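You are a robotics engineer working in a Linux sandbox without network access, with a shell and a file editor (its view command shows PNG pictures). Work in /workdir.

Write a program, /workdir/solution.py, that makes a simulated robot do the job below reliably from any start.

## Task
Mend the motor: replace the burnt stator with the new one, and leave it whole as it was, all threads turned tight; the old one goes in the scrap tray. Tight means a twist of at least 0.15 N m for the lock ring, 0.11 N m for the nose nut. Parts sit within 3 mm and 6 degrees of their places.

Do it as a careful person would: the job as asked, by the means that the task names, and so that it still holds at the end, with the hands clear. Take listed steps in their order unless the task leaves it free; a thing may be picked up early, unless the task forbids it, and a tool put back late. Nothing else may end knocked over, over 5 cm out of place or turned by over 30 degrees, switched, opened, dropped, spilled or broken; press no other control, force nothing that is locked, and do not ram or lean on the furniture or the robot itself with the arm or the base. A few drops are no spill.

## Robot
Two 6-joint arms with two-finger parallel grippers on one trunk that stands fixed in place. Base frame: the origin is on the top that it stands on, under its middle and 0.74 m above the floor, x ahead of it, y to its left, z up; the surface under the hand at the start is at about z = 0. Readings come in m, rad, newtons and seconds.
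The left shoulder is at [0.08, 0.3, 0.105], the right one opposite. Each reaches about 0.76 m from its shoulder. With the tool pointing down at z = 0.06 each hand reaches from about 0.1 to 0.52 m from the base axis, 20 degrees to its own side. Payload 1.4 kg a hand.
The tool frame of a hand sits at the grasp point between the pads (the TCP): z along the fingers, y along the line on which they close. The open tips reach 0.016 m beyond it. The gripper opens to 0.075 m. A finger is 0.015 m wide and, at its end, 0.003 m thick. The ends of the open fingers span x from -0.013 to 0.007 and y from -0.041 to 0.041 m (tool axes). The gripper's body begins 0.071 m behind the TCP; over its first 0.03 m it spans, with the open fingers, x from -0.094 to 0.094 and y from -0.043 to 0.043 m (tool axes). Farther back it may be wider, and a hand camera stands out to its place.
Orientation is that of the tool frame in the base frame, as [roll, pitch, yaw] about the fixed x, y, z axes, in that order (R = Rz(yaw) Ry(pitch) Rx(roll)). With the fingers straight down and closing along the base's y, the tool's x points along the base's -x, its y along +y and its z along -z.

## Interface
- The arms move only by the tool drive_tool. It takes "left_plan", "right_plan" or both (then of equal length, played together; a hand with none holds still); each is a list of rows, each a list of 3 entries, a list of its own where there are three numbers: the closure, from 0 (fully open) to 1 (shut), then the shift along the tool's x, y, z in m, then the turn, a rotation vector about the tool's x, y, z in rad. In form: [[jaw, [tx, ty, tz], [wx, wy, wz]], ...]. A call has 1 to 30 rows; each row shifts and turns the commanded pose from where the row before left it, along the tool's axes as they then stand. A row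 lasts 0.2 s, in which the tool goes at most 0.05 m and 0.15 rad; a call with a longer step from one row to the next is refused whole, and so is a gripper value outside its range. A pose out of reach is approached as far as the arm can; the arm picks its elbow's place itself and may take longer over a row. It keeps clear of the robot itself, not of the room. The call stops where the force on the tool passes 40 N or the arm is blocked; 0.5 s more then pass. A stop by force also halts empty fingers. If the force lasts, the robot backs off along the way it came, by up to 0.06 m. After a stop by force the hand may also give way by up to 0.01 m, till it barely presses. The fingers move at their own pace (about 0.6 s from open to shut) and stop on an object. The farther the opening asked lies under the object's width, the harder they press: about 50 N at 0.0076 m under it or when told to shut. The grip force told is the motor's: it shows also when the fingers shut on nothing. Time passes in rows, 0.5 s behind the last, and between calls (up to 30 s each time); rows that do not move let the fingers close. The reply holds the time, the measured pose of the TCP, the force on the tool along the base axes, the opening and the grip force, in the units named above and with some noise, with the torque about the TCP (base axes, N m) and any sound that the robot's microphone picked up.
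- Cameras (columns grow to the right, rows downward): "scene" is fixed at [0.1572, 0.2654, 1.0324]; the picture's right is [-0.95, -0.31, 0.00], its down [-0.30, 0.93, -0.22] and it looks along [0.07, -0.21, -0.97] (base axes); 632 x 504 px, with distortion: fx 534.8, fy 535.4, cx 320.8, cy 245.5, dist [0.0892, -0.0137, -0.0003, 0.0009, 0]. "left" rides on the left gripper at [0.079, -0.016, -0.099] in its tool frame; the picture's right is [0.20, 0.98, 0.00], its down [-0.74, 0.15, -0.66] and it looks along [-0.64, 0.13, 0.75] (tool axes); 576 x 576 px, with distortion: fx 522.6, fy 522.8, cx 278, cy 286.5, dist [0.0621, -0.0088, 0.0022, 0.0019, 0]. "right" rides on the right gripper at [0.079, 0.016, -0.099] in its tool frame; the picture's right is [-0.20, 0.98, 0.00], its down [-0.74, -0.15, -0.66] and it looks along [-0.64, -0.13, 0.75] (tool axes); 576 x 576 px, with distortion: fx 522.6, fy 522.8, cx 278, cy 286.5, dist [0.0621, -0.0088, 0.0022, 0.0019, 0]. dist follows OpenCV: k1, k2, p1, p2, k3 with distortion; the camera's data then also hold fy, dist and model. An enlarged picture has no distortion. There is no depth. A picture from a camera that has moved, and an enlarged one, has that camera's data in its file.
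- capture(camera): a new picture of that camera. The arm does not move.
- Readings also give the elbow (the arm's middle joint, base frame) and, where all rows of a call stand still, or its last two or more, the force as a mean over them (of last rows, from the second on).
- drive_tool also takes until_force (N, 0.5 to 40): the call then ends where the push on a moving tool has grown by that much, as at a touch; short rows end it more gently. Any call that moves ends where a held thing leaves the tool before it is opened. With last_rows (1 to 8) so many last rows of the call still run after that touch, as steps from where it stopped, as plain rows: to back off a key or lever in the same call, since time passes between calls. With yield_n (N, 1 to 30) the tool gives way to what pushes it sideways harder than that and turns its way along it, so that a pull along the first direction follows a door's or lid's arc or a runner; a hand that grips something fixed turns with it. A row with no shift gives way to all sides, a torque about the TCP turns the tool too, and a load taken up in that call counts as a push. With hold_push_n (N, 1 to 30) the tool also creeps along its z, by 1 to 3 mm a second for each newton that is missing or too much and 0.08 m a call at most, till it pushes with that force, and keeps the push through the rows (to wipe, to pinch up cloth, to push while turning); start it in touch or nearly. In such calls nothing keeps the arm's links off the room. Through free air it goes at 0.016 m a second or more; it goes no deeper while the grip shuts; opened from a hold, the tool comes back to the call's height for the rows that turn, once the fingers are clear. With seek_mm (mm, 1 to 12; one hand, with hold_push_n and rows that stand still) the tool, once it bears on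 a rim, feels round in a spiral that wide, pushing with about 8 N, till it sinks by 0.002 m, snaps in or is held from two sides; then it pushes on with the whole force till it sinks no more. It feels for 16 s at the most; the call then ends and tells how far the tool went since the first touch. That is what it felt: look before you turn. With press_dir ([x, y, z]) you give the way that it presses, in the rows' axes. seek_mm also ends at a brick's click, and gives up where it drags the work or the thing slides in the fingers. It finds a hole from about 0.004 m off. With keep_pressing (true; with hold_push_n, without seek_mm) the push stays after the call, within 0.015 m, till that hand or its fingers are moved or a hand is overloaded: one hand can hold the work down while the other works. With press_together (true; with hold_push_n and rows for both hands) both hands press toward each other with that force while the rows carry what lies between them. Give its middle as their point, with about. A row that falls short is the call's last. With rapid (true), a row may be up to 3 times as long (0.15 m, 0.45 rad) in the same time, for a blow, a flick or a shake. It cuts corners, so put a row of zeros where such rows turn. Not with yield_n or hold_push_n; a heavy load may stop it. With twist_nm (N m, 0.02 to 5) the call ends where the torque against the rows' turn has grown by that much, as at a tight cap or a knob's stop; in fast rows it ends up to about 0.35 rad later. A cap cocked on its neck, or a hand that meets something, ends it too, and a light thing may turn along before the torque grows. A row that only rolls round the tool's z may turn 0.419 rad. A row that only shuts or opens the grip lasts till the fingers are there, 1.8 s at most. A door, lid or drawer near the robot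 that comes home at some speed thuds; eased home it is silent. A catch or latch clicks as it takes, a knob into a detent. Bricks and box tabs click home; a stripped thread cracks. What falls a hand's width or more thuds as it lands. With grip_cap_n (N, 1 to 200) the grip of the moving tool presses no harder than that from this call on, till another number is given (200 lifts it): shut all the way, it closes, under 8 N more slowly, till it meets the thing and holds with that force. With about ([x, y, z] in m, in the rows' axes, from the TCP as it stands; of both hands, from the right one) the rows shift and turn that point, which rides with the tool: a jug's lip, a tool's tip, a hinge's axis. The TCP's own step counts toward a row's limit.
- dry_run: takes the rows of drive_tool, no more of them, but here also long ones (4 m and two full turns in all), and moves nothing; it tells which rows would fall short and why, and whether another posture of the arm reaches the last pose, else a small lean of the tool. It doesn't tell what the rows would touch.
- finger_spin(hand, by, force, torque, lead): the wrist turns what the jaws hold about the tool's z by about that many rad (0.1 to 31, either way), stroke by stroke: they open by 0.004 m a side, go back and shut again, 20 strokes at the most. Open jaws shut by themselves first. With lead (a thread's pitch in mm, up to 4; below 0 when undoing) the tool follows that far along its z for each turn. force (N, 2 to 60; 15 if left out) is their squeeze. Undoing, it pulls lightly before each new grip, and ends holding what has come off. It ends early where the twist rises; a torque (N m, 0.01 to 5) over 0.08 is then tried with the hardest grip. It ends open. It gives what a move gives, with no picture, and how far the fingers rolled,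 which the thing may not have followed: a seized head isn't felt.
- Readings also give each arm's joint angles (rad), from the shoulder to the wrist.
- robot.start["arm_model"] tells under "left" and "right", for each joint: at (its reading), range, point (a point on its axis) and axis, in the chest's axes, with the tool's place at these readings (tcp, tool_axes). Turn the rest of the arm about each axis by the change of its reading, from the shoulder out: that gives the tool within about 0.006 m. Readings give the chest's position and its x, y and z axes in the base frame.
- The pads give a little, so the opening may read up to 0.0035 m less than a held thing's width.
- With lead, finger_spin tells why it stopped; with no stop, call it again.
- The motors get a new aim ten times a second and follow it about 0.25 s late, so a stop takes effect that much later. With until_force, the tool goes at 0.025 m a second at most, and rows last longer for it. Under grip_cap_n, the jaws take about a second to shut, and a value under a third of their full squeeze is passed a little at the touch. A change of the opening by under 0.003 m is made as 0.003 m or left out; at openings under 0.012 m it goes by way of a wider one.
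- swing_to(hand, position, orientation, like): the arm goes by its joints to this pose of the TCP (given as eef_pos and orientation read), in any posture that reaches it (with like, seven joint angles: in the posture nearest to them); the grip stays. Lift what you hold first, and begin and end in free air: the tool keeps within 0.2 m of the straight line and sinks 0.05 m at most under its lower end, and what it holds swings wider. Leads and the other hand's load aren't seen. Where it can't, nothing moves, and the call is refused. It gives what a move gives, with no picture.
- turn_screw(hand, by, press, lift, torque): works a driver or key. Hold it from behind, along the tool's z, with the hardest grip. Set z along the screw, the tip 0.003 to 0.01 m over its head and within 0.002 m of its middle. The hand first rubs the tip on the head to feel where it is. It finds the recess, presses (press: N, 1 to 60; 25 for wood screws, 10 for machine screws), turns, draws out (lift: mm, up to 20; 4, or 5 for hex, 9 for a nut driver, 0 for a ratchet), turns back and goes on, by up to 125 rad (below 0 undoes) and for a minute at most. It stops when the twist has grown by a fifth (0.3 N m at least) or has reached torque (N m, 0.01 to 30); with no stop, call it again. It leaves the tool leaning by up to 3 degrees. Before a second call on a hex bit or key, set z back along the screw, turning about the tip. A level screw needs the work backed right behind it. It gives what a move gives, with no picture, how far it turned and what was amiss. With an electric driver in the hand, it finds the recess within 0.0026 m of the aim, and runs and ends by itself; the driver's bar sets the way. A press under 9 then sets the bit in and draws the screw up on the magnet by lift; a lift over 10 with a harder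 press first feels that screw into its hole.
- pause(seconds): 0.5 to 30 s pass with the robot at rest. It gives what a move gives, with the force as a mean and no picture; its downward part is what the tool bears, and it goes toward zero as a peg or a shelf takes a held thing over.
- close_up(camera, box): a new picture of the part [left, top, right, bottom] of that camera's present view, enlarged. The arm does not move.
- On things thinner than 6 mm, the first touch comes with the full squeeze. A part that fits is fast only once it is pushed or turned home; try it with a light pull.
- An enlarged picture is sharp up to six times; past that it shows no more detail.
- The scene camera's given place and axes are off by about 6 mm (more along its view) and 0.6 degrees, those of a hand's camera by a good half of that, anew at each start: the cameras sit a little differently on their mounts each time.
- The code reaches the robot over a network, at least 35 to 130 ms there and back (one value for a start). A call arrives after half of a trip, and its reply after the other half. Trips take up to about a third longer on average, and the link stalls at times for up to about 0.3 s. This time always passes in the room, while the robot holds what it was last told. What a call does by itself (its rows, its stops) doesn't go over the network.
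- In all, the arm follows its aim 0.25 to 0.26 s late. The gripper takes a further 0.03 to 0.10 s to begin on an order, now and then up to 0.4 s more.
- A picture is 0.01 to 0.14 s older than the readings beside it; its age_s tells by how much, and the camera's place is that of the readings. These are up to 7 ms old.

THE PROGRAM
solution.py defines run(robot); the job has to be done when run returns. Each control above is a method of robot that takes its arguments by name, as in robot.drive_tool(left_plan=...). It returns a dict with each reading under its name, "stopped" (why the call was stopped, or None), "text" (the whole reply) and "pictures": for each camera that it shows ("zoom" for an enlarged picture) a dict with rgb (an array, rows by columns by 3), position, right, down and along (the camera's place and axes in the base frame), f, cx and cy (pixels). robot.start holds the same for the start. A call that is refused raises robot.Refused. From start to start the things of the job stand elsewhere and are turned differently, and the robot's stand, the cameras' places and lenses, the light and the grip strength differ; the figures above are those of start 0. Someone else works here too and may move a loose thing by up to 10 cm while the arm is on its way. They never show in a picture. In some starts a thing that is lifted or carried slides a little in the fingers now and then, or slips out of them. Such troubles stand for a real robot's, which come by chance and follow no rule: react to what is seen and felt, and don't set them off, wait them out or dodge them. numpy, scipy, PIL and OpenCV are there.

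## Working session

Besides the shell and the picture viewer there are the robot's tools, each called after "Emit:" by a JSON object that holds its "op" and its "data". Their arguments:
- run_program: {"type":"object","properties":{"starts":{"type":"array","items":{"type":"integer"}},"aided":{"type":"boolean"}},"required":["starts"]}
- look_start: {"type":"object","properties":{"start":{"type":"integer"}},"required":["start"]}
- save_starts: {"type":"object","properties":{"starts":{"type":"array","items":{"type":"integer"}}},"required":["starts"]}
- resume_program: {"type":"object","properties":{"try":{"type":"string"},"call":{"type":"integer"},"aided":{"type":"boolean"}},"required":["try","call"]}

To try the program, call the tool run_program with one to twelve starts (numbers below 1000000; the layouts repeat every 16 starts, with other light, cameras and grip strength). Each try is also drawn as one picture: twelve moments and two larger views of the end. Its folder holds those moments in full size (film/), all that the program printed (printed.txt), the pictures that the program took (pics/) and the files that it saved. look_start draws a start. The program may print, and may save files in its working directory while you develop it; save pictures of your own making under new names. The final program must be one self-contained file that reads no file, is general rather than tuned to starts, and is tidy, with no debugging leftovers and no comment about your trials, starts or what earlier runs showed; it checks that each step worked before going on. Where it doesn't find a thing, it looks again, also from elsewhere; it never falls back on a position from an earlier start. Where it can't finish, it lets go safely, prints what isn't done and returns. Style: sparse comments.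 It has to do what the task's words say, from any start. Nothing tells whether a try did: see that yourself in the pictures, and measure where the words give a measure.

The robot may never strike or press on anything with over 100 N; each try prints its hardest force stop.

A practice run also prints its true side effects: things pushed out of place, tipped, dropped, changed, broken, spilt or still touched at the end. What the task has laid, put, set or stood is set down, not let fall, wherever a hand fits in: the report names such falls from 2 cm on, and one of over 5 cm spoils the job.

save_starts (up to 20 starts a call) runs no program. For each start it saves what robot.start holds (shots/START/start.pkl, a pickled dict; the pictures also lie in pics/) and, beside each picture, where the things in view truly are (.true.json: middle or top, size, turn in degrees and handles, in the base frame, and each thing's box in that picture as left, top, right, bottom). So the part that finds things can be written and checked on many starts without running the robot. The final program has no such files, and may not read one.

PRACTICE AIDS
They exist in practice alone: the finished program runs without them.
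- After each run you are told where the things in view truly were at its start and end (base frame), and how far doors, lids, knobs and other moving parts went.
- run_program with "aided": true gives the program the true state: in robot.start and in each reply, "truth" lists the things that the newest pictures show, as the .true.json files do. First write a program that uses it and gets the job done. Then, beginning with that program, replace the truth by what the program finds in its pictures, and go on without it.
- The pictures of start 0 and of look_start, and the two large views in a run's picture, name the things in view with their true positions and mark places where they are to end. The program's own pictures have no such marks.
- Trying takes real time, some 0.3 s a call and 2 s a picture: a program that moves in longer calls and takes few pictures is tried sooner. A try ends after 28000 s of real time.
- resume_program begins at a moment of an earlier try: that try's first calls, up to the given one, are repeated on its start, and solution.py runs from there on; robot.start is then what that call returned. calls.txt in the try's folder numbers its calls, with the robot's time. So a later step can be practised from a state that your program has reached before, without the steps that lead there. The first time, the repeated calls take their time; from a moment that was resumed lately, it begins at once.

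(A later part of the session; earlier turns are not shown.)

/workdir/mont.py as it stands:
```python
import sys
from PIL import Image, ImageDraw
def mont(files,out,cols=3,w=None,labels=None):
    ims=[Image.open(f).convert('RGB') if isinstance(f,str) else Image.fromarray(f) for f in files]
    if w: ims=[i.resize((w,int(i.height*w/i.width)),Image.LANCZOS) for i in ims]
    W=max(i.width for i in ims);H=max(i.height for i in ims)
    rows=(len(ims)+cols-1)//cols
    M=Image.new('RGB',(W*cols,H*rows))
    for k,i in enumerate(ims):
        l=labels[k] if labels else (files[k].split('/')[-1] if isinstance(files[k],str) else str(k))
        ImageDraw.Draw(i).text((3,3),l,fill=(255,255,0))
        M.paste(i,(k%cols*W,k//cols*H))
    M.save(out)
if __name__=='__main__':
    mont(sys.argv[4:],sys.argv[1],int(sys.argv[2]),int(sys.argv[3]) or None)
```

View /workdir/tmp/m.png

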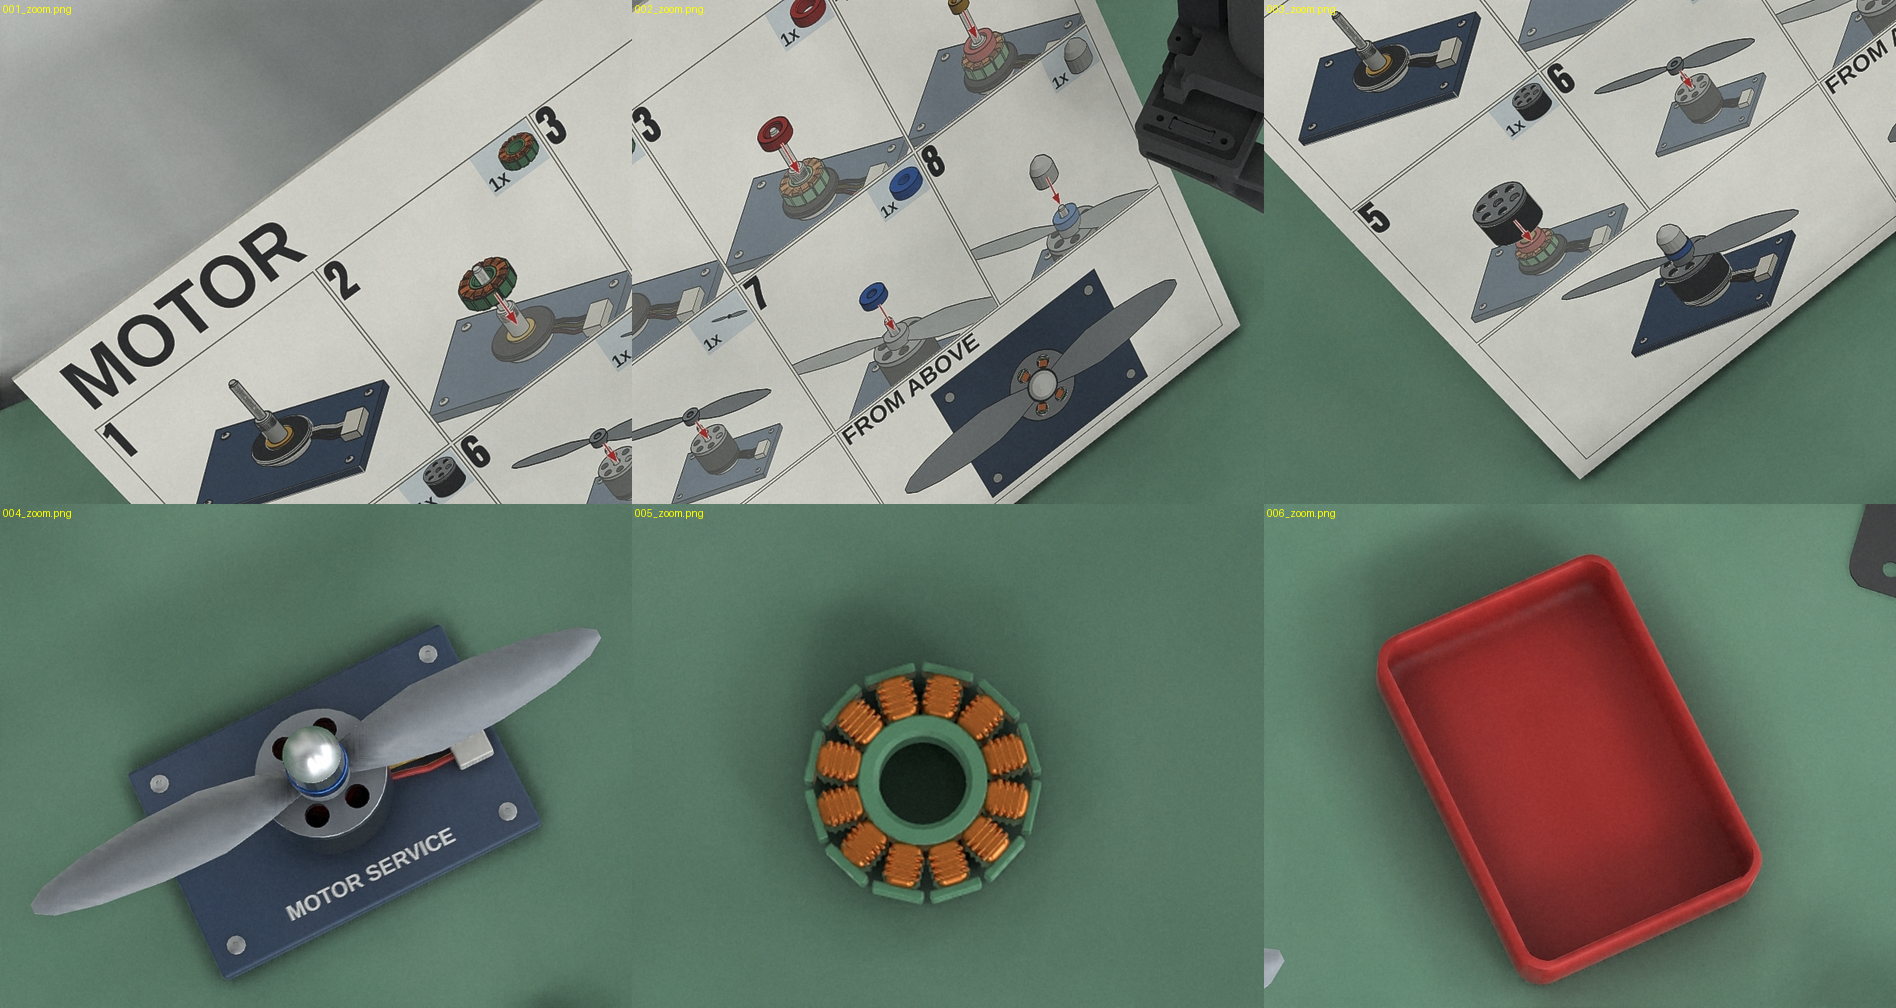

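View /workdir/tmp/s.png

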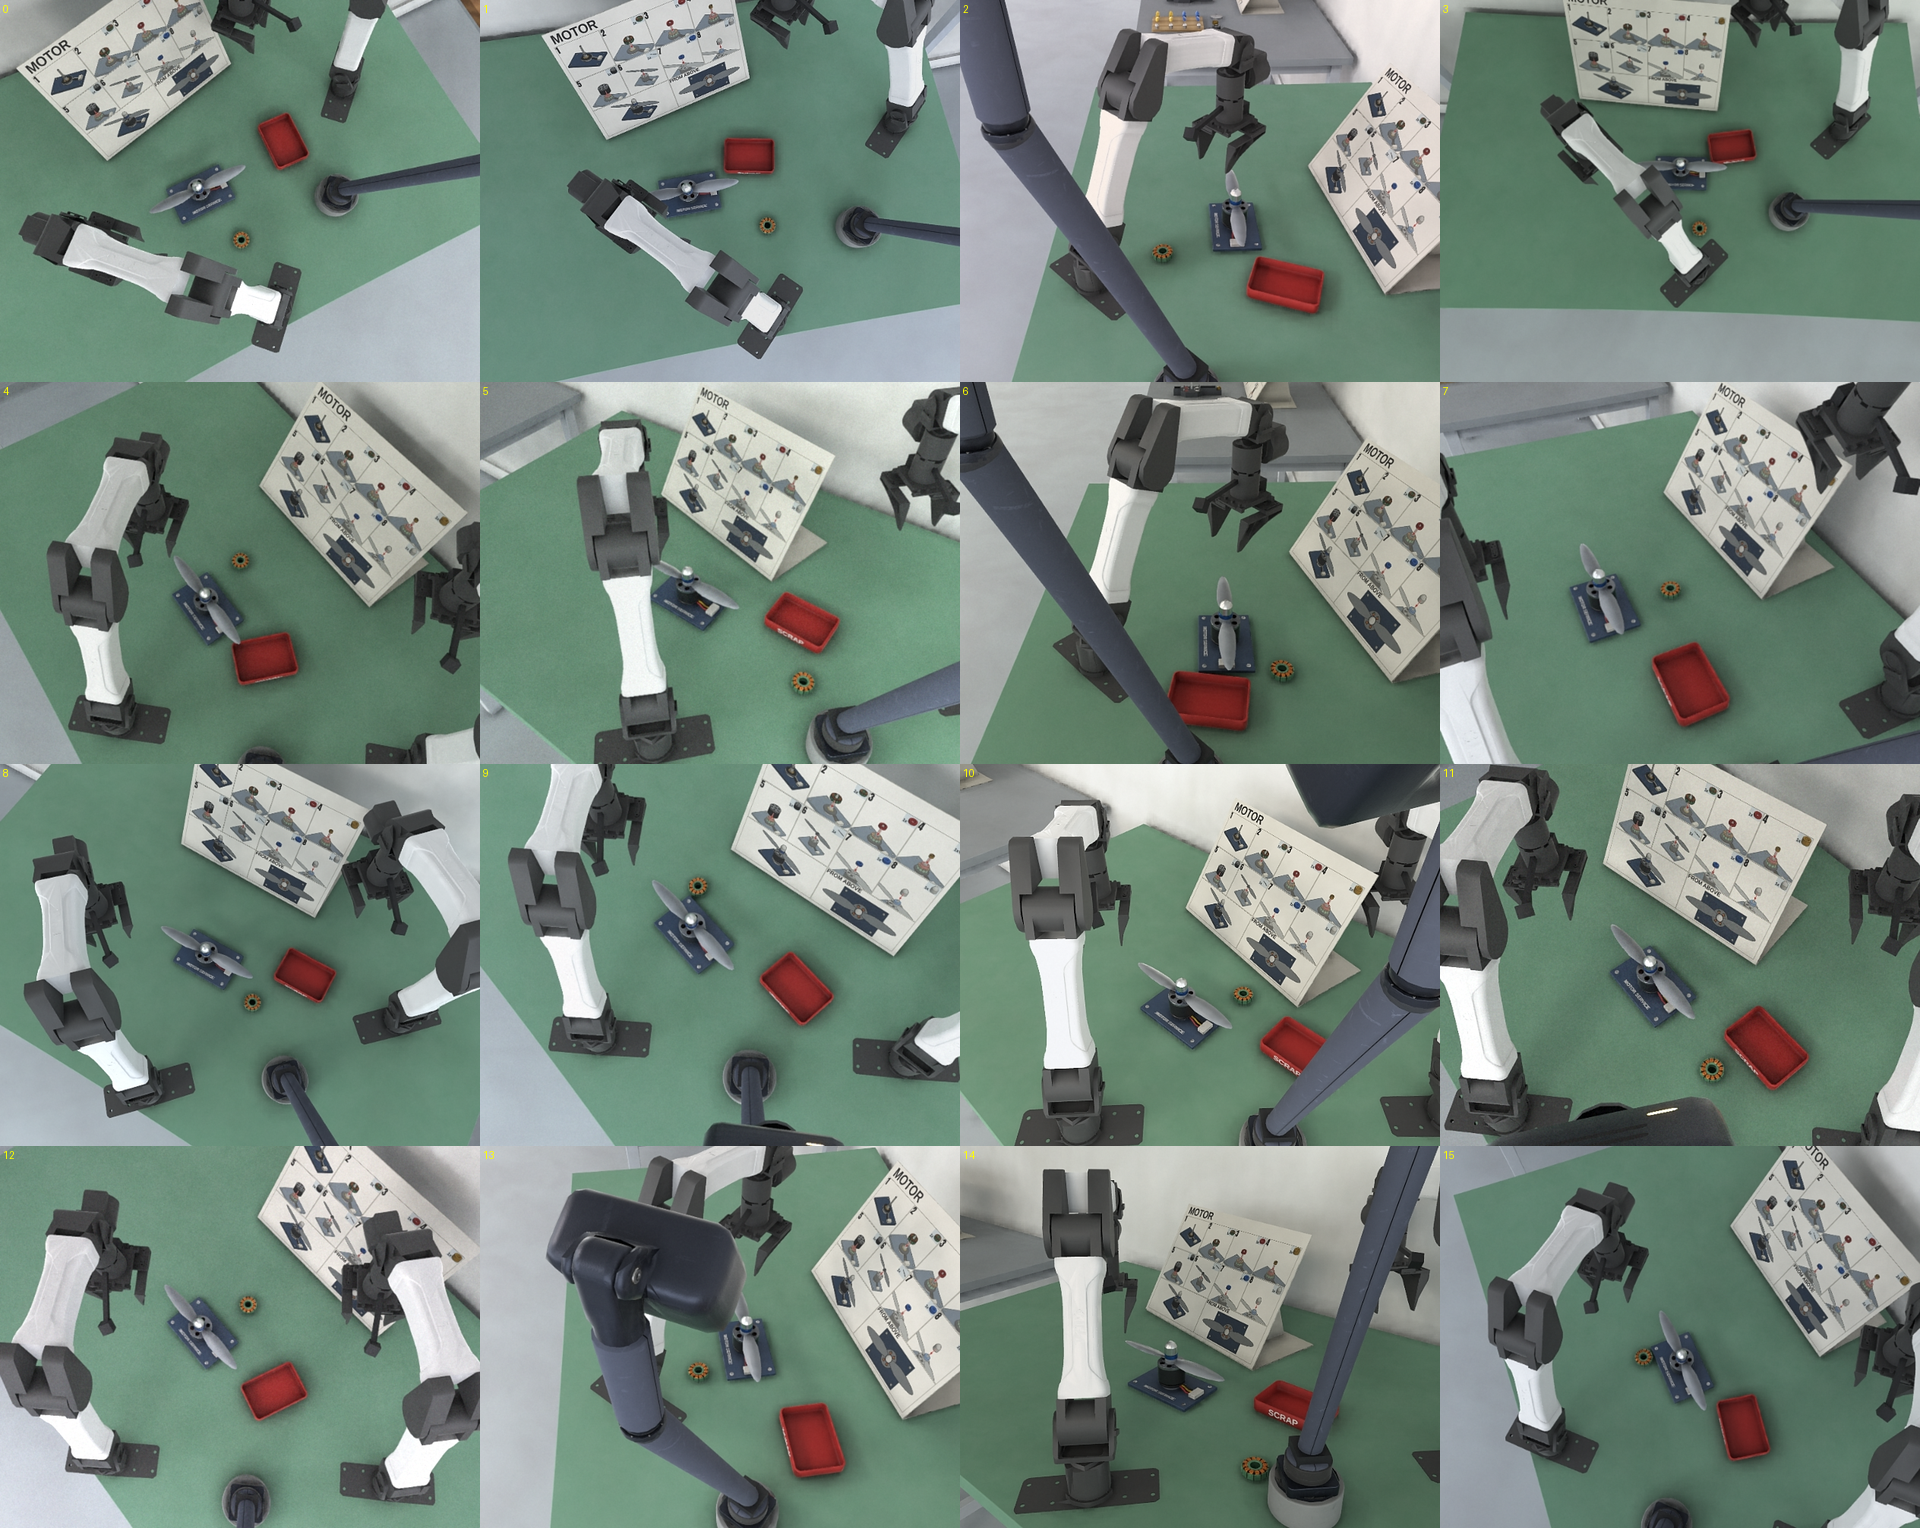

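```bash
cd /workdir; cat > solution.py <<'E'
import numpy as np
def run(robot):
    # start 14
    for i,b in enumerate([[290,85,370,150],[355,95,435,160],[410,115,490,180],[455,135,535,200],[255,145,335,210],[310,160,390,225],[370,175,450,240],[425,195,505,260],[235,245,355,345],[260,245,330,301],[355,400,425,456],[380,295,510,385]]):
        r=robot.close_up(camera='scene',box=b)
E
```

```text
(no output)
```

Emit:
{"op": "run_program", "data": {"starts": [14], "aided": true}}

```text
start 14: the program ran to its end; ended at 1 s after 12 calls; force stops 0; side effects: none; picture: runs/003_start14/film.png
truly, at the start (base frame, m): new stator middle [0.071, 0.055, 0.007], turned 179.0 degrees; rotor bell middle [0.325, 0.17, 0.041], turned -135.0 degrees; long propeller middle [0.325, 0.17, 0.065], turned -135.0 degrees; propeller washer middle [0.325, 0.17, 0.074], turned -135.0 degrees; nose nut middle [0.325, 0.17, 0.091], turned -135.0 degrees; scrap tray top [0.219, -0.049, 0.004], turned -135.0 degrees; scrap tray middle [0.219, -0.049, 0.013], turned -135.0 degrees; leaflet middle [0.603, 0.03, 0.133], turned -148.0 degrees
truly, at the end (base frame, m): new stator middle [0.071, 0.055, 0.007], turned 179.0 degrees; rotor bell middle [0.325, 0.17, 0.041], turned -135.0 degrees; long propeller middle [0.325, 0.17, 0.065], turned -135.0 degrees; propeller washer middle [0.325, 0.17, 0.074], turned -135.0 degrees; nose nut middle [0.325, 0.17, 0.091], turned -135.0 degrees; scrap tray top [0.219, -0.049, 0.004], turned -135.0 degrees; scrap tray middle [0.219, -0.049, 0.013], turned -135.0 degrees; leaflet middle [0.603, 0.03, 0.133], turned -148.0 degrees
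```

```bash
cd /workdir; ls runs; python3 mont.py tmp/m.png 3 0 runs/*_start14/pics/0*_zoom.png
```

```text
002_start0
003_start14
```

View /workdir/tmp/m.png

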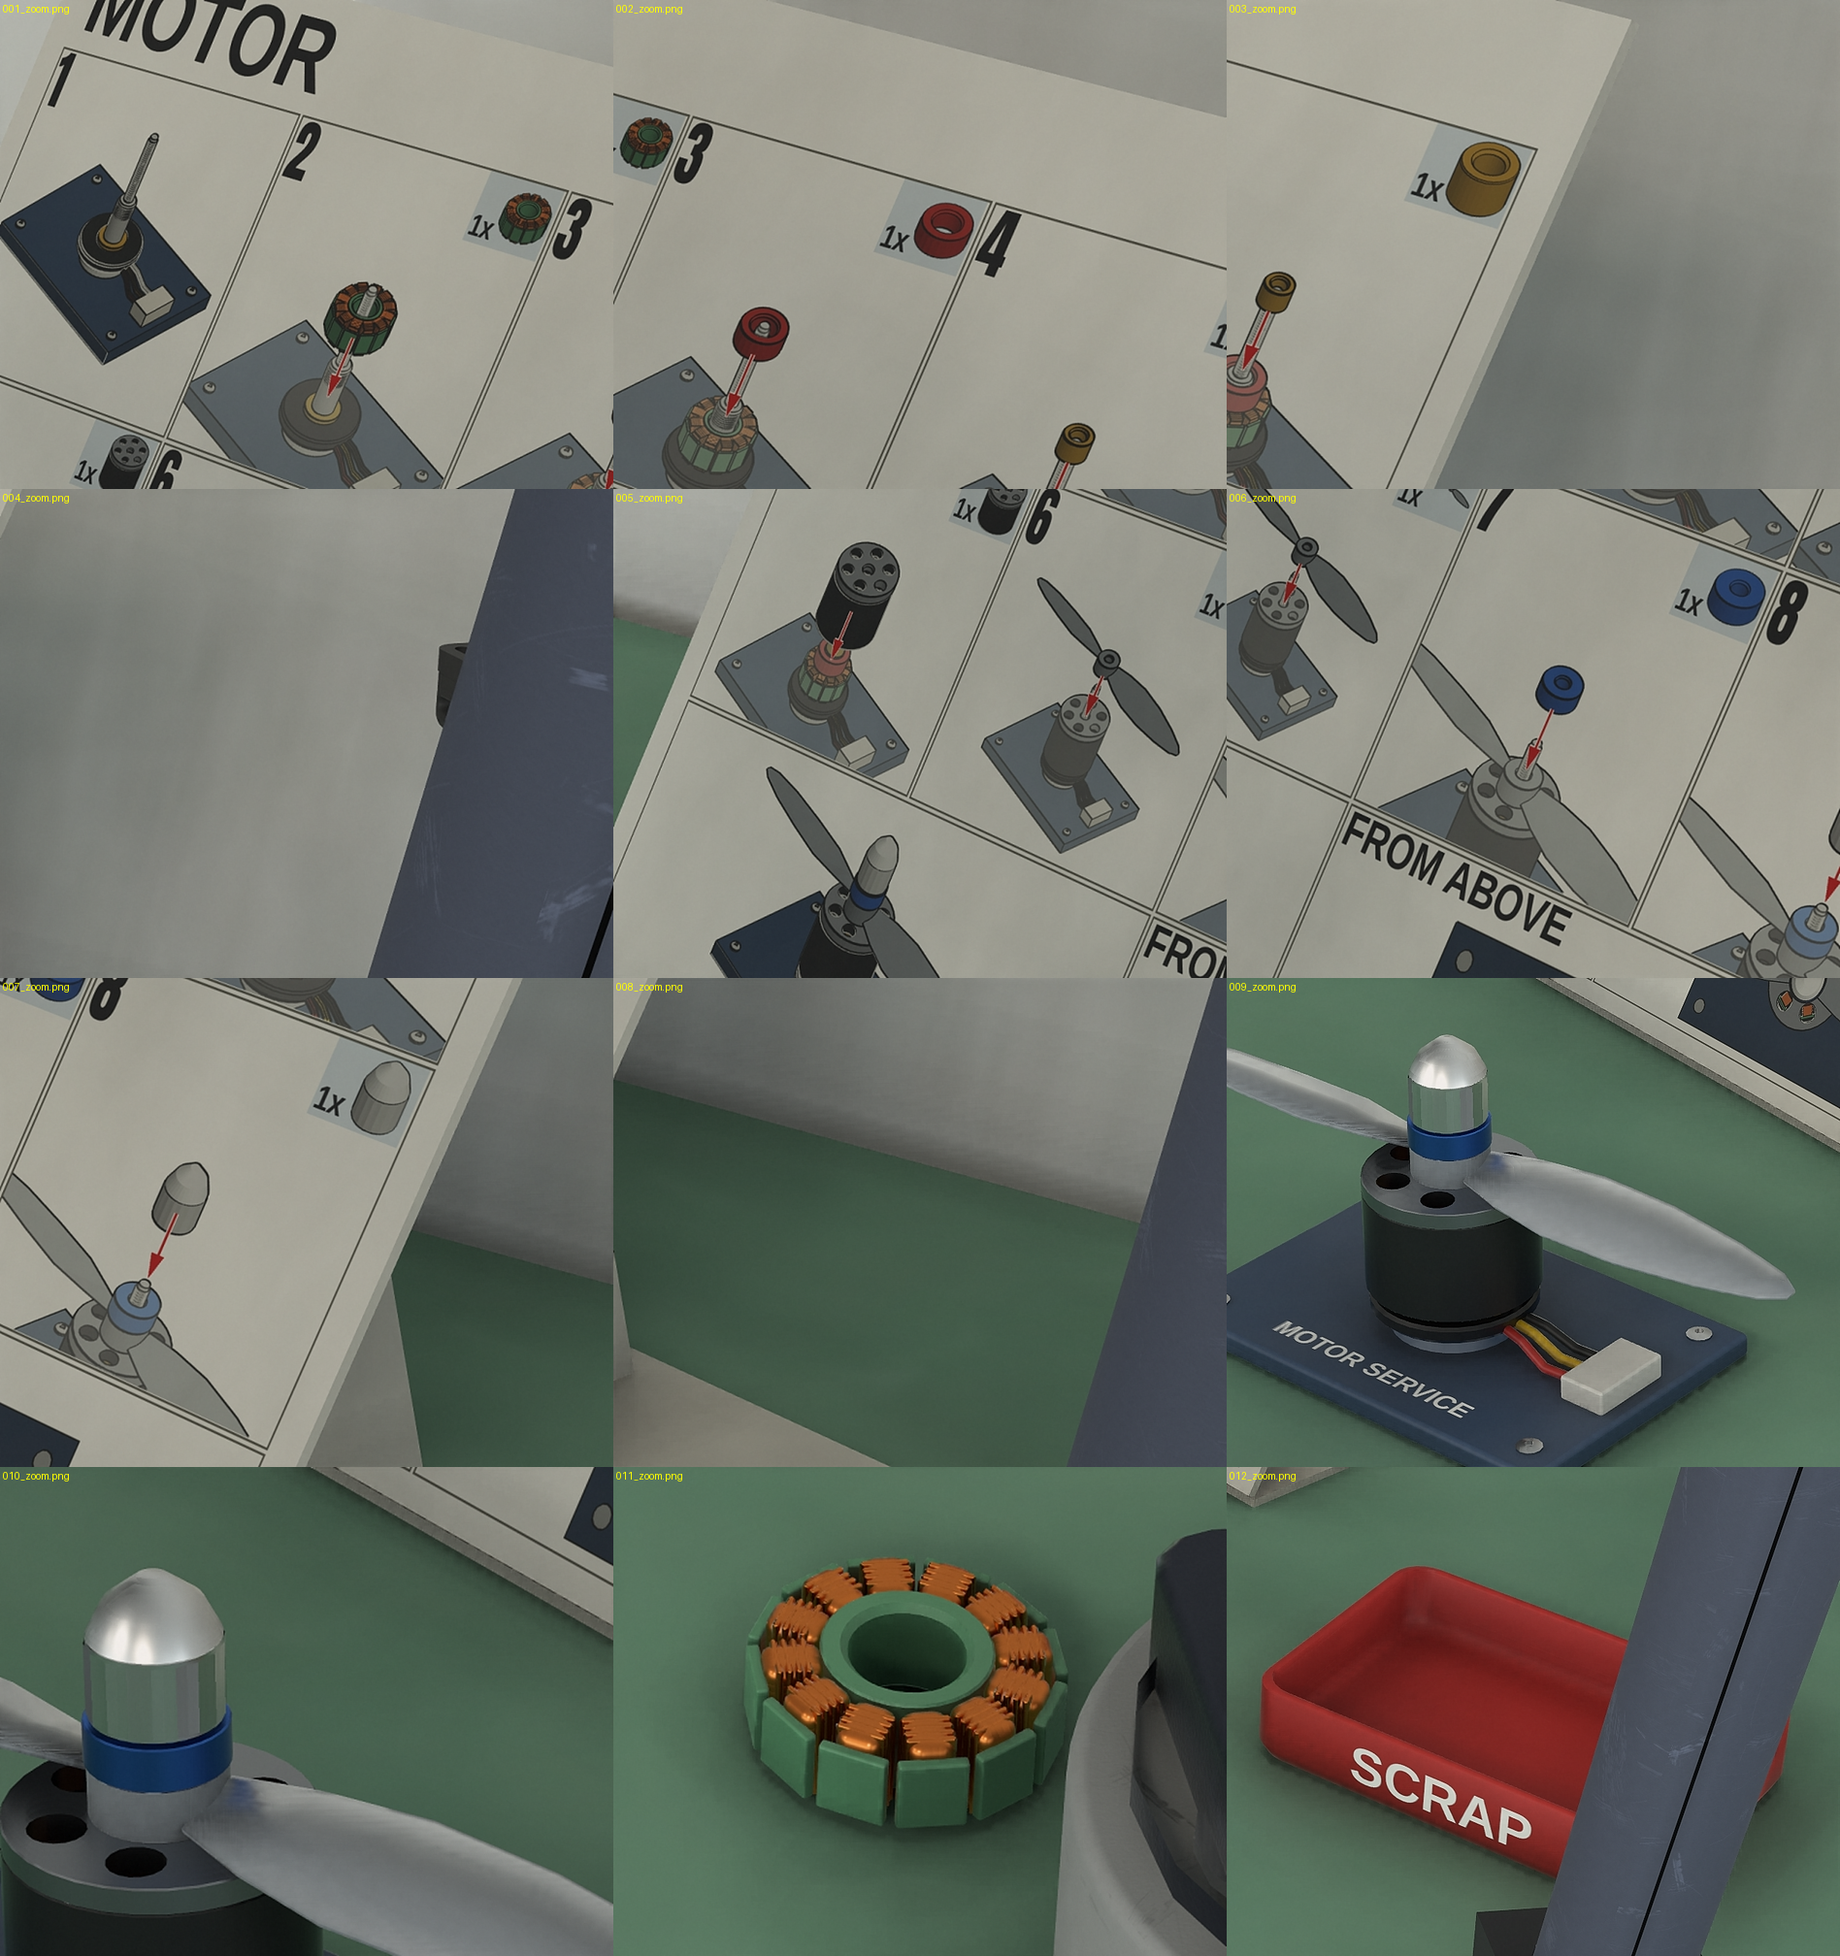

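```bash
cd /workdir; cat > solution.py <<'E'
import numpy as np, time
from scipy.spatial.transform import Rotation as Rot
def pose(r,h='left'):
    return np.array(r[h+'_eef_pos']),Rot.from_euler('xyz',r[h+'_orientation']).as_matrix()
def down(yaw):
    return Rot.from_euler('z',yaw).as_matrix()@np.diag([-1.,1,-1])
def run(robot):
    r=robot.start
    def go(p,R,jaw=0,n=None,**k):
        nonlocal r
        p0,R0=pose(r)
        w=Rot.from_matrix(R0.T@R).as_rotvec()
        n=n or int(max(1,np.ceil(np.linalg.norm(p-p0)/0.03),np.ceil(np.linalg.norm(w)/0.14)))
        rows=[]
        for i in range(n):
            Ri=R0@Rot.from_rotvec(w*i/n).as_matrix()
            rows.append([jaw,list(Ri.T@(p-p0)/n),list(w/n)])
        t=time.time()
        r=robot.drive_tool(left_plan=rows,**k)
        p1,R1=pose(r)
        print('go',p,'err mm',np.round((p1-p)*1e3,1),'deg',np.round(np.degrees(Rot.from_matrix(R1@R.T).as_rotvec()),2),r['left_contact_force'],r['left_joint angles'],r['stopped'],list(r.get('pictures',{})),r['clock'],round(time.time()-t,2))
    m=np.array([0.325,0.099,0.])
    go(m+[0,0,0.16],down(-0.6))
    print(r['text']); print(r.keys())
    for i in range(3): go(m+[0,0,0.16],down(-0.6))
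    t=time.time();q=robot.capture(camera='left');print(q['text'],q.keys(),time.time()-t)
    for i in range(2):
        r=robot.drive_tool(left_plan=[[0,[0,0,0],[0,0,0]]]);print(r['left_eef_pos'],r['left_orientation'])
    for d in [[.001,0,0]]*5+[[-.001,0,0]]*5+[[0,.001,0]]*5+[[0,-.001,0]]*5+[[0,0,.001]]*5+[[0,0,-.001]]*5:
        r=robot.drive_tool(left_plan=[[0,d,[0,0,0]]]);print(d,r['left_eef_pos'],r['left_orientation'],r['left_contact_force'])
    for yaw in(-0.6,0.3,-1.5):
      for z in (0.16,0.125):
        go(m+[0,0,z],down(yaw));go(m+[0,0,z],down(yaw))
        q=robot.capture(camera='left')
    print(robot.dry_run(left_plan=[[0,[0,0,-0.1],[0,0,0]],[0,[0,0,-0.3],[0,0,0]]]))
E
```

```text
(no output)
```

Emit:
{"op": "run_program", "data": {"starts": [0], "aided": true}}

```text
start 0: the program ran to its end; ended at 47 s after 56 calls; force stops 0; side effects: none; picture: runs/004_start0/film.png
truly, at the start (base frame, m): new stator middle [0.19, 0.178, 0.007], turned 155.0 degrees; rotor bell middle [0.325, 0.099, 0.041], turned -135.0 degrees; long propeller middle [0.325, 0.099, 0.065], turned -135.0 degrees; propeller washer middle [0.325, 0.099, 0.074], turned -135.0 degrees; nose nut middle [0.325, 0.099, 0.091], turned -135.0 degrees; burnt stator middle [0.325, 0.099, 0.029], turned -135.0 degrees; scrap tray top [0.168, -0.098, 0.004], turned -47.0 degrees; scrap tray middle [0.168, -0.098, 0.013], turned -47.0 degrees; leaflet middle [0.558, -0.138, 0.133], turned -121.0 degrees
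truly, at the end (base frame, m): new stator middle [0.19, 0.178, 0.007], turned 155.0 degrees; rotor bell middle [0.325, 0.099, 0.041], turned -135.0 degrees; long propeller middle [0.325, 0.099, 0.065], turned -135.0 degrees; propeller washer middle [0.325, 0.099, 0.074], turned -135.0 degrees; lock ring middle [0.325, 0.099, 0.04], turned -135.0 degrees; nose nut middle [0.325, 0.099, 0.091], turned -135.0 degrees; burnt stator middle [0.325, 0.099, 0.029], turned -135.0 degrees; scrap tray top [0.168, -0.098, 0.004], turned -47.0 degrees; scrap tray middle [0.168, -0.098, 0.013], turned -47.0 degrees; leaflet middle [0.558, -0.138, 0.133], turned -121.0 degrees
] deg [-0.02 -0.01  0.44] [5.3, -2.3, 1.5] [0.55, 0.337, 0.0, 1.428, 1.377, 1.571, 0.855] None [] 40.1 0.78
go [0.325 0.099 0.16 ] err mm [ 1.9  1.2 -1.7] deg [ 0.03 -0.43  0.25] [4.9, -4.3, 3.0] [0.735, 0.368, 0.0, 1.255, 1.515, 1.574, -0.761] None [] 43.4 1.56
go [0.325 0.099 0.16 ] err mm [-1.   1.3 -0.3] deg [ 0.1   0.21 -0.15] [-0.7, 1.4, -1.6] [0.74, 0.367, 0.0, 1.251, 1.527, 1.569, -0.763] None [] 44.3 0.41
go [0.325 0.099 0.125] err mm [ 0.5 -0.6  1.9] deg [ 0.15  0.27 -0.15] [1.0, -1.4, 1.7] [0.74, 0.361, 0.0, 1.391, 1.396, 1.571, -0.763] None [] 45.4 0.54
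go [0.325 0.099 0.125] err mm [-0.5 -0.8 -0.5] deg [ 0.12 -0.03 -0.15] [3.8, -2.5, 2.3] [0.744, 0.353, 0.0, 1.41, 1.379, 1.573, -0.759] None [] 46.2 0.42
{'stopped': None, 'text': 'left hand would fall short: row 1, 2 (row 1: joint 4 at its end (1 is at the shoulder); short by 0.061 m and 0.0 rad; no clear posture reaches the last pose from here)', 'left hand would fall short': 'row 1, 2 (row 1: joint 4 at its end (1 is at the shoulder); short by 0.061 m and 0.0 rad; no clear posture reaches the last pose from here)', 'truth': [{'name': 'new stator', 'centre': [0.19, 0.178, 0.007], 'size': [0.042, 0.042, 0.014], 'yaw': 155.0, 'tilt': 0, 'foot_top_z': [0.0, 0.014]}, {'name': 'rotor bell', 'centre': [0.325, 0.099, 0.041], 'size': [0.054, 0.053, 0.036], 'yaw': -135.0, 'tilt': 0, 'foot_top_z': [0.023, 0.06]}, {'name': 'long propeller', 'centre': [0.325, 0.099, 0.065], 'size': [0.254, 0.029, 0.01], 'yaw': -135.0, 'tilt': 0, 'foot_top_z': [0.06, 0.07]}, {'name': 'propeller washer', 'centre': [0.325, 0.099, 0.074], 'size': [0.025, 0.025, 0.008], 'yaw': -135.0, 'tilt': 0, 'foot_top_z': [0.07, 0.078]}, {'name': 'lock ring', 'centre': [0.325, 0.099, 0.04], 'size': [0.028, 0.027, 0.009], 'yaw': -135.0, 'tilt': 0, 'foot_top_z': [0.036, 0.045]}, {'name': 'nose nut', 'centre': [0.325, 0.099, 0.091], 'size': [0.023, 0.023, 0.025], 'yaw': -135.0, 'tilt': 0, 'foot_top_z': [0.078, 0.103]}, {'name': 'burnt stator', 'centre': [0.325, 0.099, 0.029], 'size': [0.042, 0.042, 0.014], 'yaw': -135.0, 'tilt': 0, 'foot_top_z': [0.022, 0.036]}, {'name': 'scrap tray', 'top': [0.168, -0.098, 0.004], 'size': [0.12, 0.08], 'yaw': -47.0}, {'name': 'scrap tray', 'centre': [0.168, -0.098, 0.013], 'size': [0.13, 0.09, 0.025], 'yaw': -47.0, 'tilt': 0, 'foot_top_z': [0.0, 0.025]}, {'name': 'leaflet', 'centre':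 [0.558, -0.138, 0.133], 'size': [0.42, 0.193, 0.265], 'yaw': -121.0, 'tilt': 0, 'foot_top_z': [0.0, 0.265]}], 'pictures': {}}
```

```bash
cd /workdir; d=$(ls -d runs/*|tail -1); cat $d/printed.txt; ls $d/pics
```

```text
go [0.325 0.099 0.16 ] err mm [ 3.9 10.4 -1.8] deg [-0.62 -0.35  1.68] [-4.5, 3.9, -3.6] [0.609, 0.405, 0.0, 1.201, 1.524, 1.567, 0.038] None [] 2.2 1.0
clock: 2.2
left_eef_pos: [0.3289, 0.1094, 0.1582]
left_orientation: [-3.136, 0.011, 2.571]
left_contact_force: [-4.5, 3.9, -3.6]
left_torque: [-0.05, -0.03, -0.01]
left_grip_width: 0.0749
left_grasp_force: 0.0
left_joint angles: [0.609, 0.405, 0.0, 1.201, 1.524, 1.567, 0.038]
left_elbow: [0.162, 0.2288, 0.348]
left hand out of reach, approached as far as the arm can: row 8 (row 8: joint 4 at its end (1 is at the shoulder); short by 0.009 m and 0.017 rad)
right_eef_pos: [0.3045, -0.2975, 0.1258]
right_orientation: [3.135, -0.017, -3.126]
right_contact_force: [-0.7, 0.5, 0.8]
right_torque: [-0.02, 0.01, 0.0]
right_grip_width: 0.0749
right_grasp_force: 0.0
right_joint angles: [0.009, 0.077, 0.0, 1.745, 1.337, 1.566, -0.007]
right_elbow: [0.1, -0.3, 0.3681]
left joints allow a turn about the tool's z of: [2.094, -2.094]
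chest position: [0.0, -0.0001, 0.105]
chest axes: [[1.0, 0.0, 0.0], [0.0, 1.0, 0.0], [0.0, 0.0, 1.0]]
dict_keys(['stopped', 'text', 'clock', 'left_eef_pos', 'left_orientation', 'left_contact_force', 'left_torque', 'left_grip_width', 'left_grasp_force', 'left_joint angles', 'left_elbow', 'left hand out of reach, approached as far as the arm can', 'right_eef_pos', 'right_orientation', 'right_contact_force', 'right_torque', 'right_grip_width', 'right_grasp_force', 'right_joint angles', 'right_elbow', "left joints allow a turn about the tool's z of", 'chest position', 'chest axes', 'truth', 'pictures'])
go [0.325 0.099 0.16 ] err mm [ 1.5  6.2 -2.6] deg [-0.39 -0.22  1.  ] [-3.3, 2.0, -2.0] [0.625, 0.41, 0.0, 1.197, 1.527, 1.567, 0.04] None [] 3.0 0.41
go [0.325 0.099 0.16 ] err mm [ 1.3  3.1 -2.1] deg [-0.51 -0.28  0.6 ] [-0.4, 1.1, 0.6] [0.632, 0.415, 0.0, 1.189, 1.529, 1.567, 0.042] None [] 3.9 0.38
go [0.325 0.099 0.16 ] err mm [ 0.   2.3 -2.3] deg [-0.15 -0.38  0.2 ] [-1.4, 2.0, -1.4] [0.639, 0.415, 0.0, 1.189, 1.529, 1.573, 0.042] None [] 4.7 0.41
taken dict_keys(['stopped', 'text', 'taken', 'truth', 'pictures']) 1.0895280838012695
[0.325, 0.1009, 0.1577] [3.14, 0.009, 2.543]
[0.325, 0.1009, 0.1577] [3.14, 0.009, 2.543]
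[0.001, 0, 0] [0.3245, 0.1009, 0.1569] [3.14, 0.005, 2.543] [0.6, -0.6, 1.3]
[0.001, 0, 0] [0.324, 0.1013, 0.1564] [3.138, 0.003, 2.543] [3.8, -3.4, 2.6]
[0.001, 0, 0] [0.3223, 0.1026, 0.1556] [3.138, -0.002, 2.543] [1.3, -3.0, 0.6]
[0.001, 0, 0] [0.3212, 0.1033, 0.1557] [3.138, -0.002, 2.543] [3.1, -2.7, 1.9]
[0.001, 0, 0] [0.3204, 0.1035, 0.1554] [3.138, -0.004, 2.541] [1.8, -0.8, 1.3]
[-0.001, 0, 0] [0.3204, 0.1036, 0.1554] [3.138, -0.004, 2.541] [1.1, -1.0, 1.0]
[-0.001, 0, 0] [0.3204, 0.1027, 0.1558] [3.138, -0.002, 2.541] [-2.0, 2.4, -2.0]
[-0.001, 0, 0] [0.3219, 0.1017, 0.1572] [3.14, 0.005, 2.541] [-1.5, 1.3, -0.3]
[-0.001, 0, 0] [0.3229, 0.1013, 0.1577] [3.14, 0.007, 2.541] [-2.1, 4.0, -3.1]
[-0.001, 0, 0] [0.3228, 0.1009, 0.1572] [3.14, 0.005, 2.541] [-0.4, 1.1, -0.4]
[0, 0.001, 0] [0.3239, 0.1015, 0.1567] [3.138, 0.005, 2.545] [1.4, -2.1, 1.2]
[0, 0.001, 0] [0.3238, 0.101, 0.1566] [3.138, 0.005, 2.543] [-1.5, 0.2, -1.4]
[0, 0.001, 0] [0.3246, 0.1016, 0.1567] [3.139, 0.007, 2.541] [-0.1, 1.2, -0.1]
[0, 0.001, 0] [0.3249, 0.1021, 0.1567] [3.138, 0.007, 2.541] [-1.6, 0.6, 0.1]
[0, 0.001, 0] [0.3253, 0.1025, 0.1567] [3.138, 0.007, 2.541] [0.1, 0.3, 0.1]
[0, -0.001, 0] [0.3253, 0.1025, 0.1567] [3.138, 0.007, 2.541] [-1.3, -0.4, 0.3]
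[0, -0.001, 0] [0.3244, 0.1017, 0.1569] [3.138, 0.005, 2.539] [0.7, 0.6, -1.3]
[0, -0.001, 0] [0.3243, 0.1015, 0.1567] [3.138, 0.005, 2.539] [0.5, 0.3, -0.6]
[0, -0.001, 0] [0.3239, 0.1013, 0.1567] [3.138, 0.004, 2.539] [-3.4, 2.6, -2.7]
[0, -0.001, 0] [0.3235, 0.1005, 0.1566] [3.138, 0.005, 2.539] [-1.1, 1.2, -1.2]
[0, 0, 0.001] [0.3237, 0.1001, 0.1564] [3.14, 0.007, 2.54] [5.5, -3.0, 2.7]
[0, 0, 0.001] [0.3235, 0.1006, 0.155] [3.138, 0.003, 2.541] [0.5, -0.2, 1.1]
[0, 0, 0.001] [0.3227, 0.0998, 0.1536] [3.138, 0.002, 2.54] [0.7, -1.4, 0.8]
[0, 0, 0.001] [0.3229, 0.1002, 0.1526] [3.138, 0.0, 2.541] [1.2, -1.3, 0.8]
[0, 0, 0.001] [0.3229, 0.0999, 0.1519] [3.138, 0.0, 2.541] [0.3, -0.7, 0.4]
[0, 0, -0.001] [0.3231, 0.1004, 0.1519] [3.138, 0.0, 2.541] [0.0, -0.6, 0.2]
[0, 0, -0.001] [0.3226, 0.1001, 0.1521] [3.138, 0.0, 2.54] [3.7, -2.3, 1.5]
[0, 0, -0.001] [0.3234, 0.1005, 0.1532] [3.138, 0.002, 2.542] [-1.7, 0.5, -1.8]
[0, 0, -0.001] [0.3228, 0.0999, 0.1544] [3.138, 0.002, 2.54] [-1.7, 1.5, -1.4]
[0, 0, -0.001] [0.3232, 0.1, 0.1553] [3.138, 0.003, 2.541] [-1.4, -0.4, -0.7]
go [0.325 0.099 0.16 ] err mm [-1.3  0.9 -2.5] deg [-0.06 -0.45 -0.03] [-0.9, 0.3, -1.0] [0.644, 0.415, 0.0, 1.19, 1.529, 1.574, 0.044] None [] 32.3 0.4
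go [0.325 0.099 0.16 ] err mm [-1.1  0.5 -2.5] deg [-0.22 -0.48 -0.03] [-0.4, 1.7, 0.2] [0.644, 0.414, 0.0, 1.19, 1.527, 1.573, 0.044] None [] 33.1 0.37
go [0.325 0.099 0.125] err mm [ 0.2 -0.5 -1.1] deg [0.2  0.14 0.08] [3.5, -2.6, 0.9] [0.644, 0.414, 0.0, 1.328, 1.403, 1.573, 0.045] None [] 34.2 0.66
go [0.325 0.099 0.125] err mm [ 0.4 -0.1 -1.3] deg [0.15 0.18 0.2 ] [3.0, -1.4, 0.3] [0.642, 0.414, 0.0, 1.33, 1.401, 1.571, 0.045] None [] 35.1 0.39
go [0.325 0.099 0.16 ] err mm [-1.1 -0.1 -1.4] deg [-0.11  0.27 -0.77] [0.0, -0.8, -0.6] [0.552, 0.358, 0.0, 1.267, 1.52, 1.567, 0.838] None [] 37.2 0.93
go [0.325 0.099 0.16 ] err mm [0.  0.7 0.7] deg [-0.2  -0.06 -0.2 ] [-1.4, 0.1, -1.2] [0.548, 0.354, 0.0, 1.264, 1.522, 1.569, 0.845] None [] 38.1 0.4
go [0.325 0.099 0.125] err mm [ 0.6 -0.3  2.4] deg [ 0.01 -0.12  0.49] [3.5, -2.2, 1.2] [0.55, 0.342, 0.0, 1.414, 1.386, 1.573, 0.859] None [] 39.2 0.54
go [0.325 0.099 0.125] err mm [-0.4  0.1  0.6] deg [-0.02 -0.01  0.44] [5.3, -2.3, 1.5] [0.55, 0.337, 0.0, 1.428, 1.377, 1.571, 0.855] None [] 40.1 0.78
go [0.325 0.099 0.16 ] err mm [ 1.9  1.2 -1.7] deg [ 0.03 -0.43  0.25] [4.9, -4.3, 3.0] [0.735, 0.368, 0.0, 1.255, 1.515, 1.574, -0.761] None [] 43.4 1.56
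go [0.325 0.099 0.16 ] err mm [-1.   1.3 -0.3] deg [ 0.1   0.21 -0.15] [-0.7, 1.4, -1.6] [0.74, 0.367, 0.0, 1.251, 1.527, 1.569, -0.763] None [] 44.3 0.41
go [0.325 0.099 0.125] err mm [ 0.5 -0.6  1.9] deg [ 0.15  0.27 -0.15] [1.0, -1.4, 1.7] [0.74, 0.361, 0.0, 1.391, 1.396, 1.571, -0.763] None [] 45.4 0.54
go [0.325 0.099 0.125] err mm [-0.5 -0.8 -0.5] deg [ 0.12 -0.03 -0.15] [3.8, -2.5, 2.3] [0.744, 0.353, 0.0, 1.41, 1.379, 1.573, -0.759] None [] 46.2 0.42
{'stopped': None, 'text': 'left hand would fall short: row 1, 2 (row 1: joint 4 at its end (1 is at the shoulder); short by 0.061 m and 0.0 rad; no clear posture reaches the last pose from here)', 'left hand would fall short': 'row 1, 2 (row 1: joint 4 at its end (1 is at the shoulder); short by 0.061 m and 0.0 rad; no clear posture reaches the last pose from here)', 'truth': [{'name': 'new stator', 'centre': [0.19, 0.178, 0.007], 'size': [0.042, 0.042, 0.014], 'yaw': 155.0, 'tilt': 0, 'foot_top_z': [0.0, 0.014]}, {'name': 'rotor bell', 'centre': [0.325, 0.099, 0.041], 'size': [0.054, 0.053, 0.036], 'yaw': -135.0, 'tilt': 0, 'foot_top_z': [0.023, 0.06]}, {'name': 'long propeller', 'centre': [0.325, 0.099, 0.065], 'size': [0.254, 0.029, 0.01], 'yaw': -135.0, 'tilt': 0, 'foot_top_z': [0.06, 0.07]}, {'name': 'propeller washer', 'centre': [0.325, 0.099, 0.074], 'size': [0.025, 0.025, 0.008], 'yaw': -135.0, 'tilt': 0, 'foot_top_z': [0.07, 0.078]}, {'name': 'lock ring', 'centre': [0.325, 0.099, 0.04], 'size': [0.028, 0.027, 0.009], 'yaw': -135.0, 'tilt': 0, 'foot_top_z': [0.036, 0.045]}, {'name': 'nose nut', 'centre': [0.325, 0.099, 0.091], 'size': [0.023, 0.023, 0.025], 'yaw': -135.0, 'tilt': 0, 'foot_top_z': [0.078, 0.103]}, {'name': 'burnt stator', 'centre': [0.325, 0.099, 0.029], 'size': [0.042, 0.042, 0.014], 'yaw': -135.0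, 'tilt': 0, 'foot_top_z': [0.022, 0.036]}, {'name': 'scrap tray', 'top': [0.168, -0.098, 0.004], 'size': [0.12, 0.08], 'yaw': -47.0}, {'name': 'scrap tray', 'centre': [0.168, -0.098, 0.013], 'size': [0.13, 0.09, 0.025], 'yaw': -47.0, 'tilt': 0, 'foot_top_z': [0.0, 0.025]}, {'name': 'leaflet', 'centre': [0.558, -0.138, 0.133], 'size': [0.42, 0.193, 0.265], 'yaw': -121.0, 'tilt': 0, 'foot_top_z': [0.0, 0.265]}], 'pictures': {}}
000_left.json
000_left.png
000_right.json
000_right.png
000_scene.json
000_scene.png
005_left.json
005_left.png
045_left.json
045_left.png
049_left.json
049_left.png
052_left.json
052_left.png
056_left.json
056_left.png
060_left.json
060_left.png
063_left.json
063_left.png
```

```bash
cd /workdir; d=$(ls -d runs/*|tail -1); python3 mont.py tmp/m.png 3 0 $d/pics/0{45,49,52,56,60,63}_left.png; cat $d/pics/049_left.json
```

```text
{"position": [0.252, 0.1293, 0.2227], "right": [0.3825, 0.9239, 0.0011], "down": [0.6992, -0.2903, 0.6533], "along": [0.604, -0.2491, -0.7571], "f": 522.6, "cx": 278.0, "cy": 286.5, "fy": 522.8, "dist": [0.0621, -0.0088, 0.0022, 0.0019, 0], "model": "radial", "age_s": 0.033}
```

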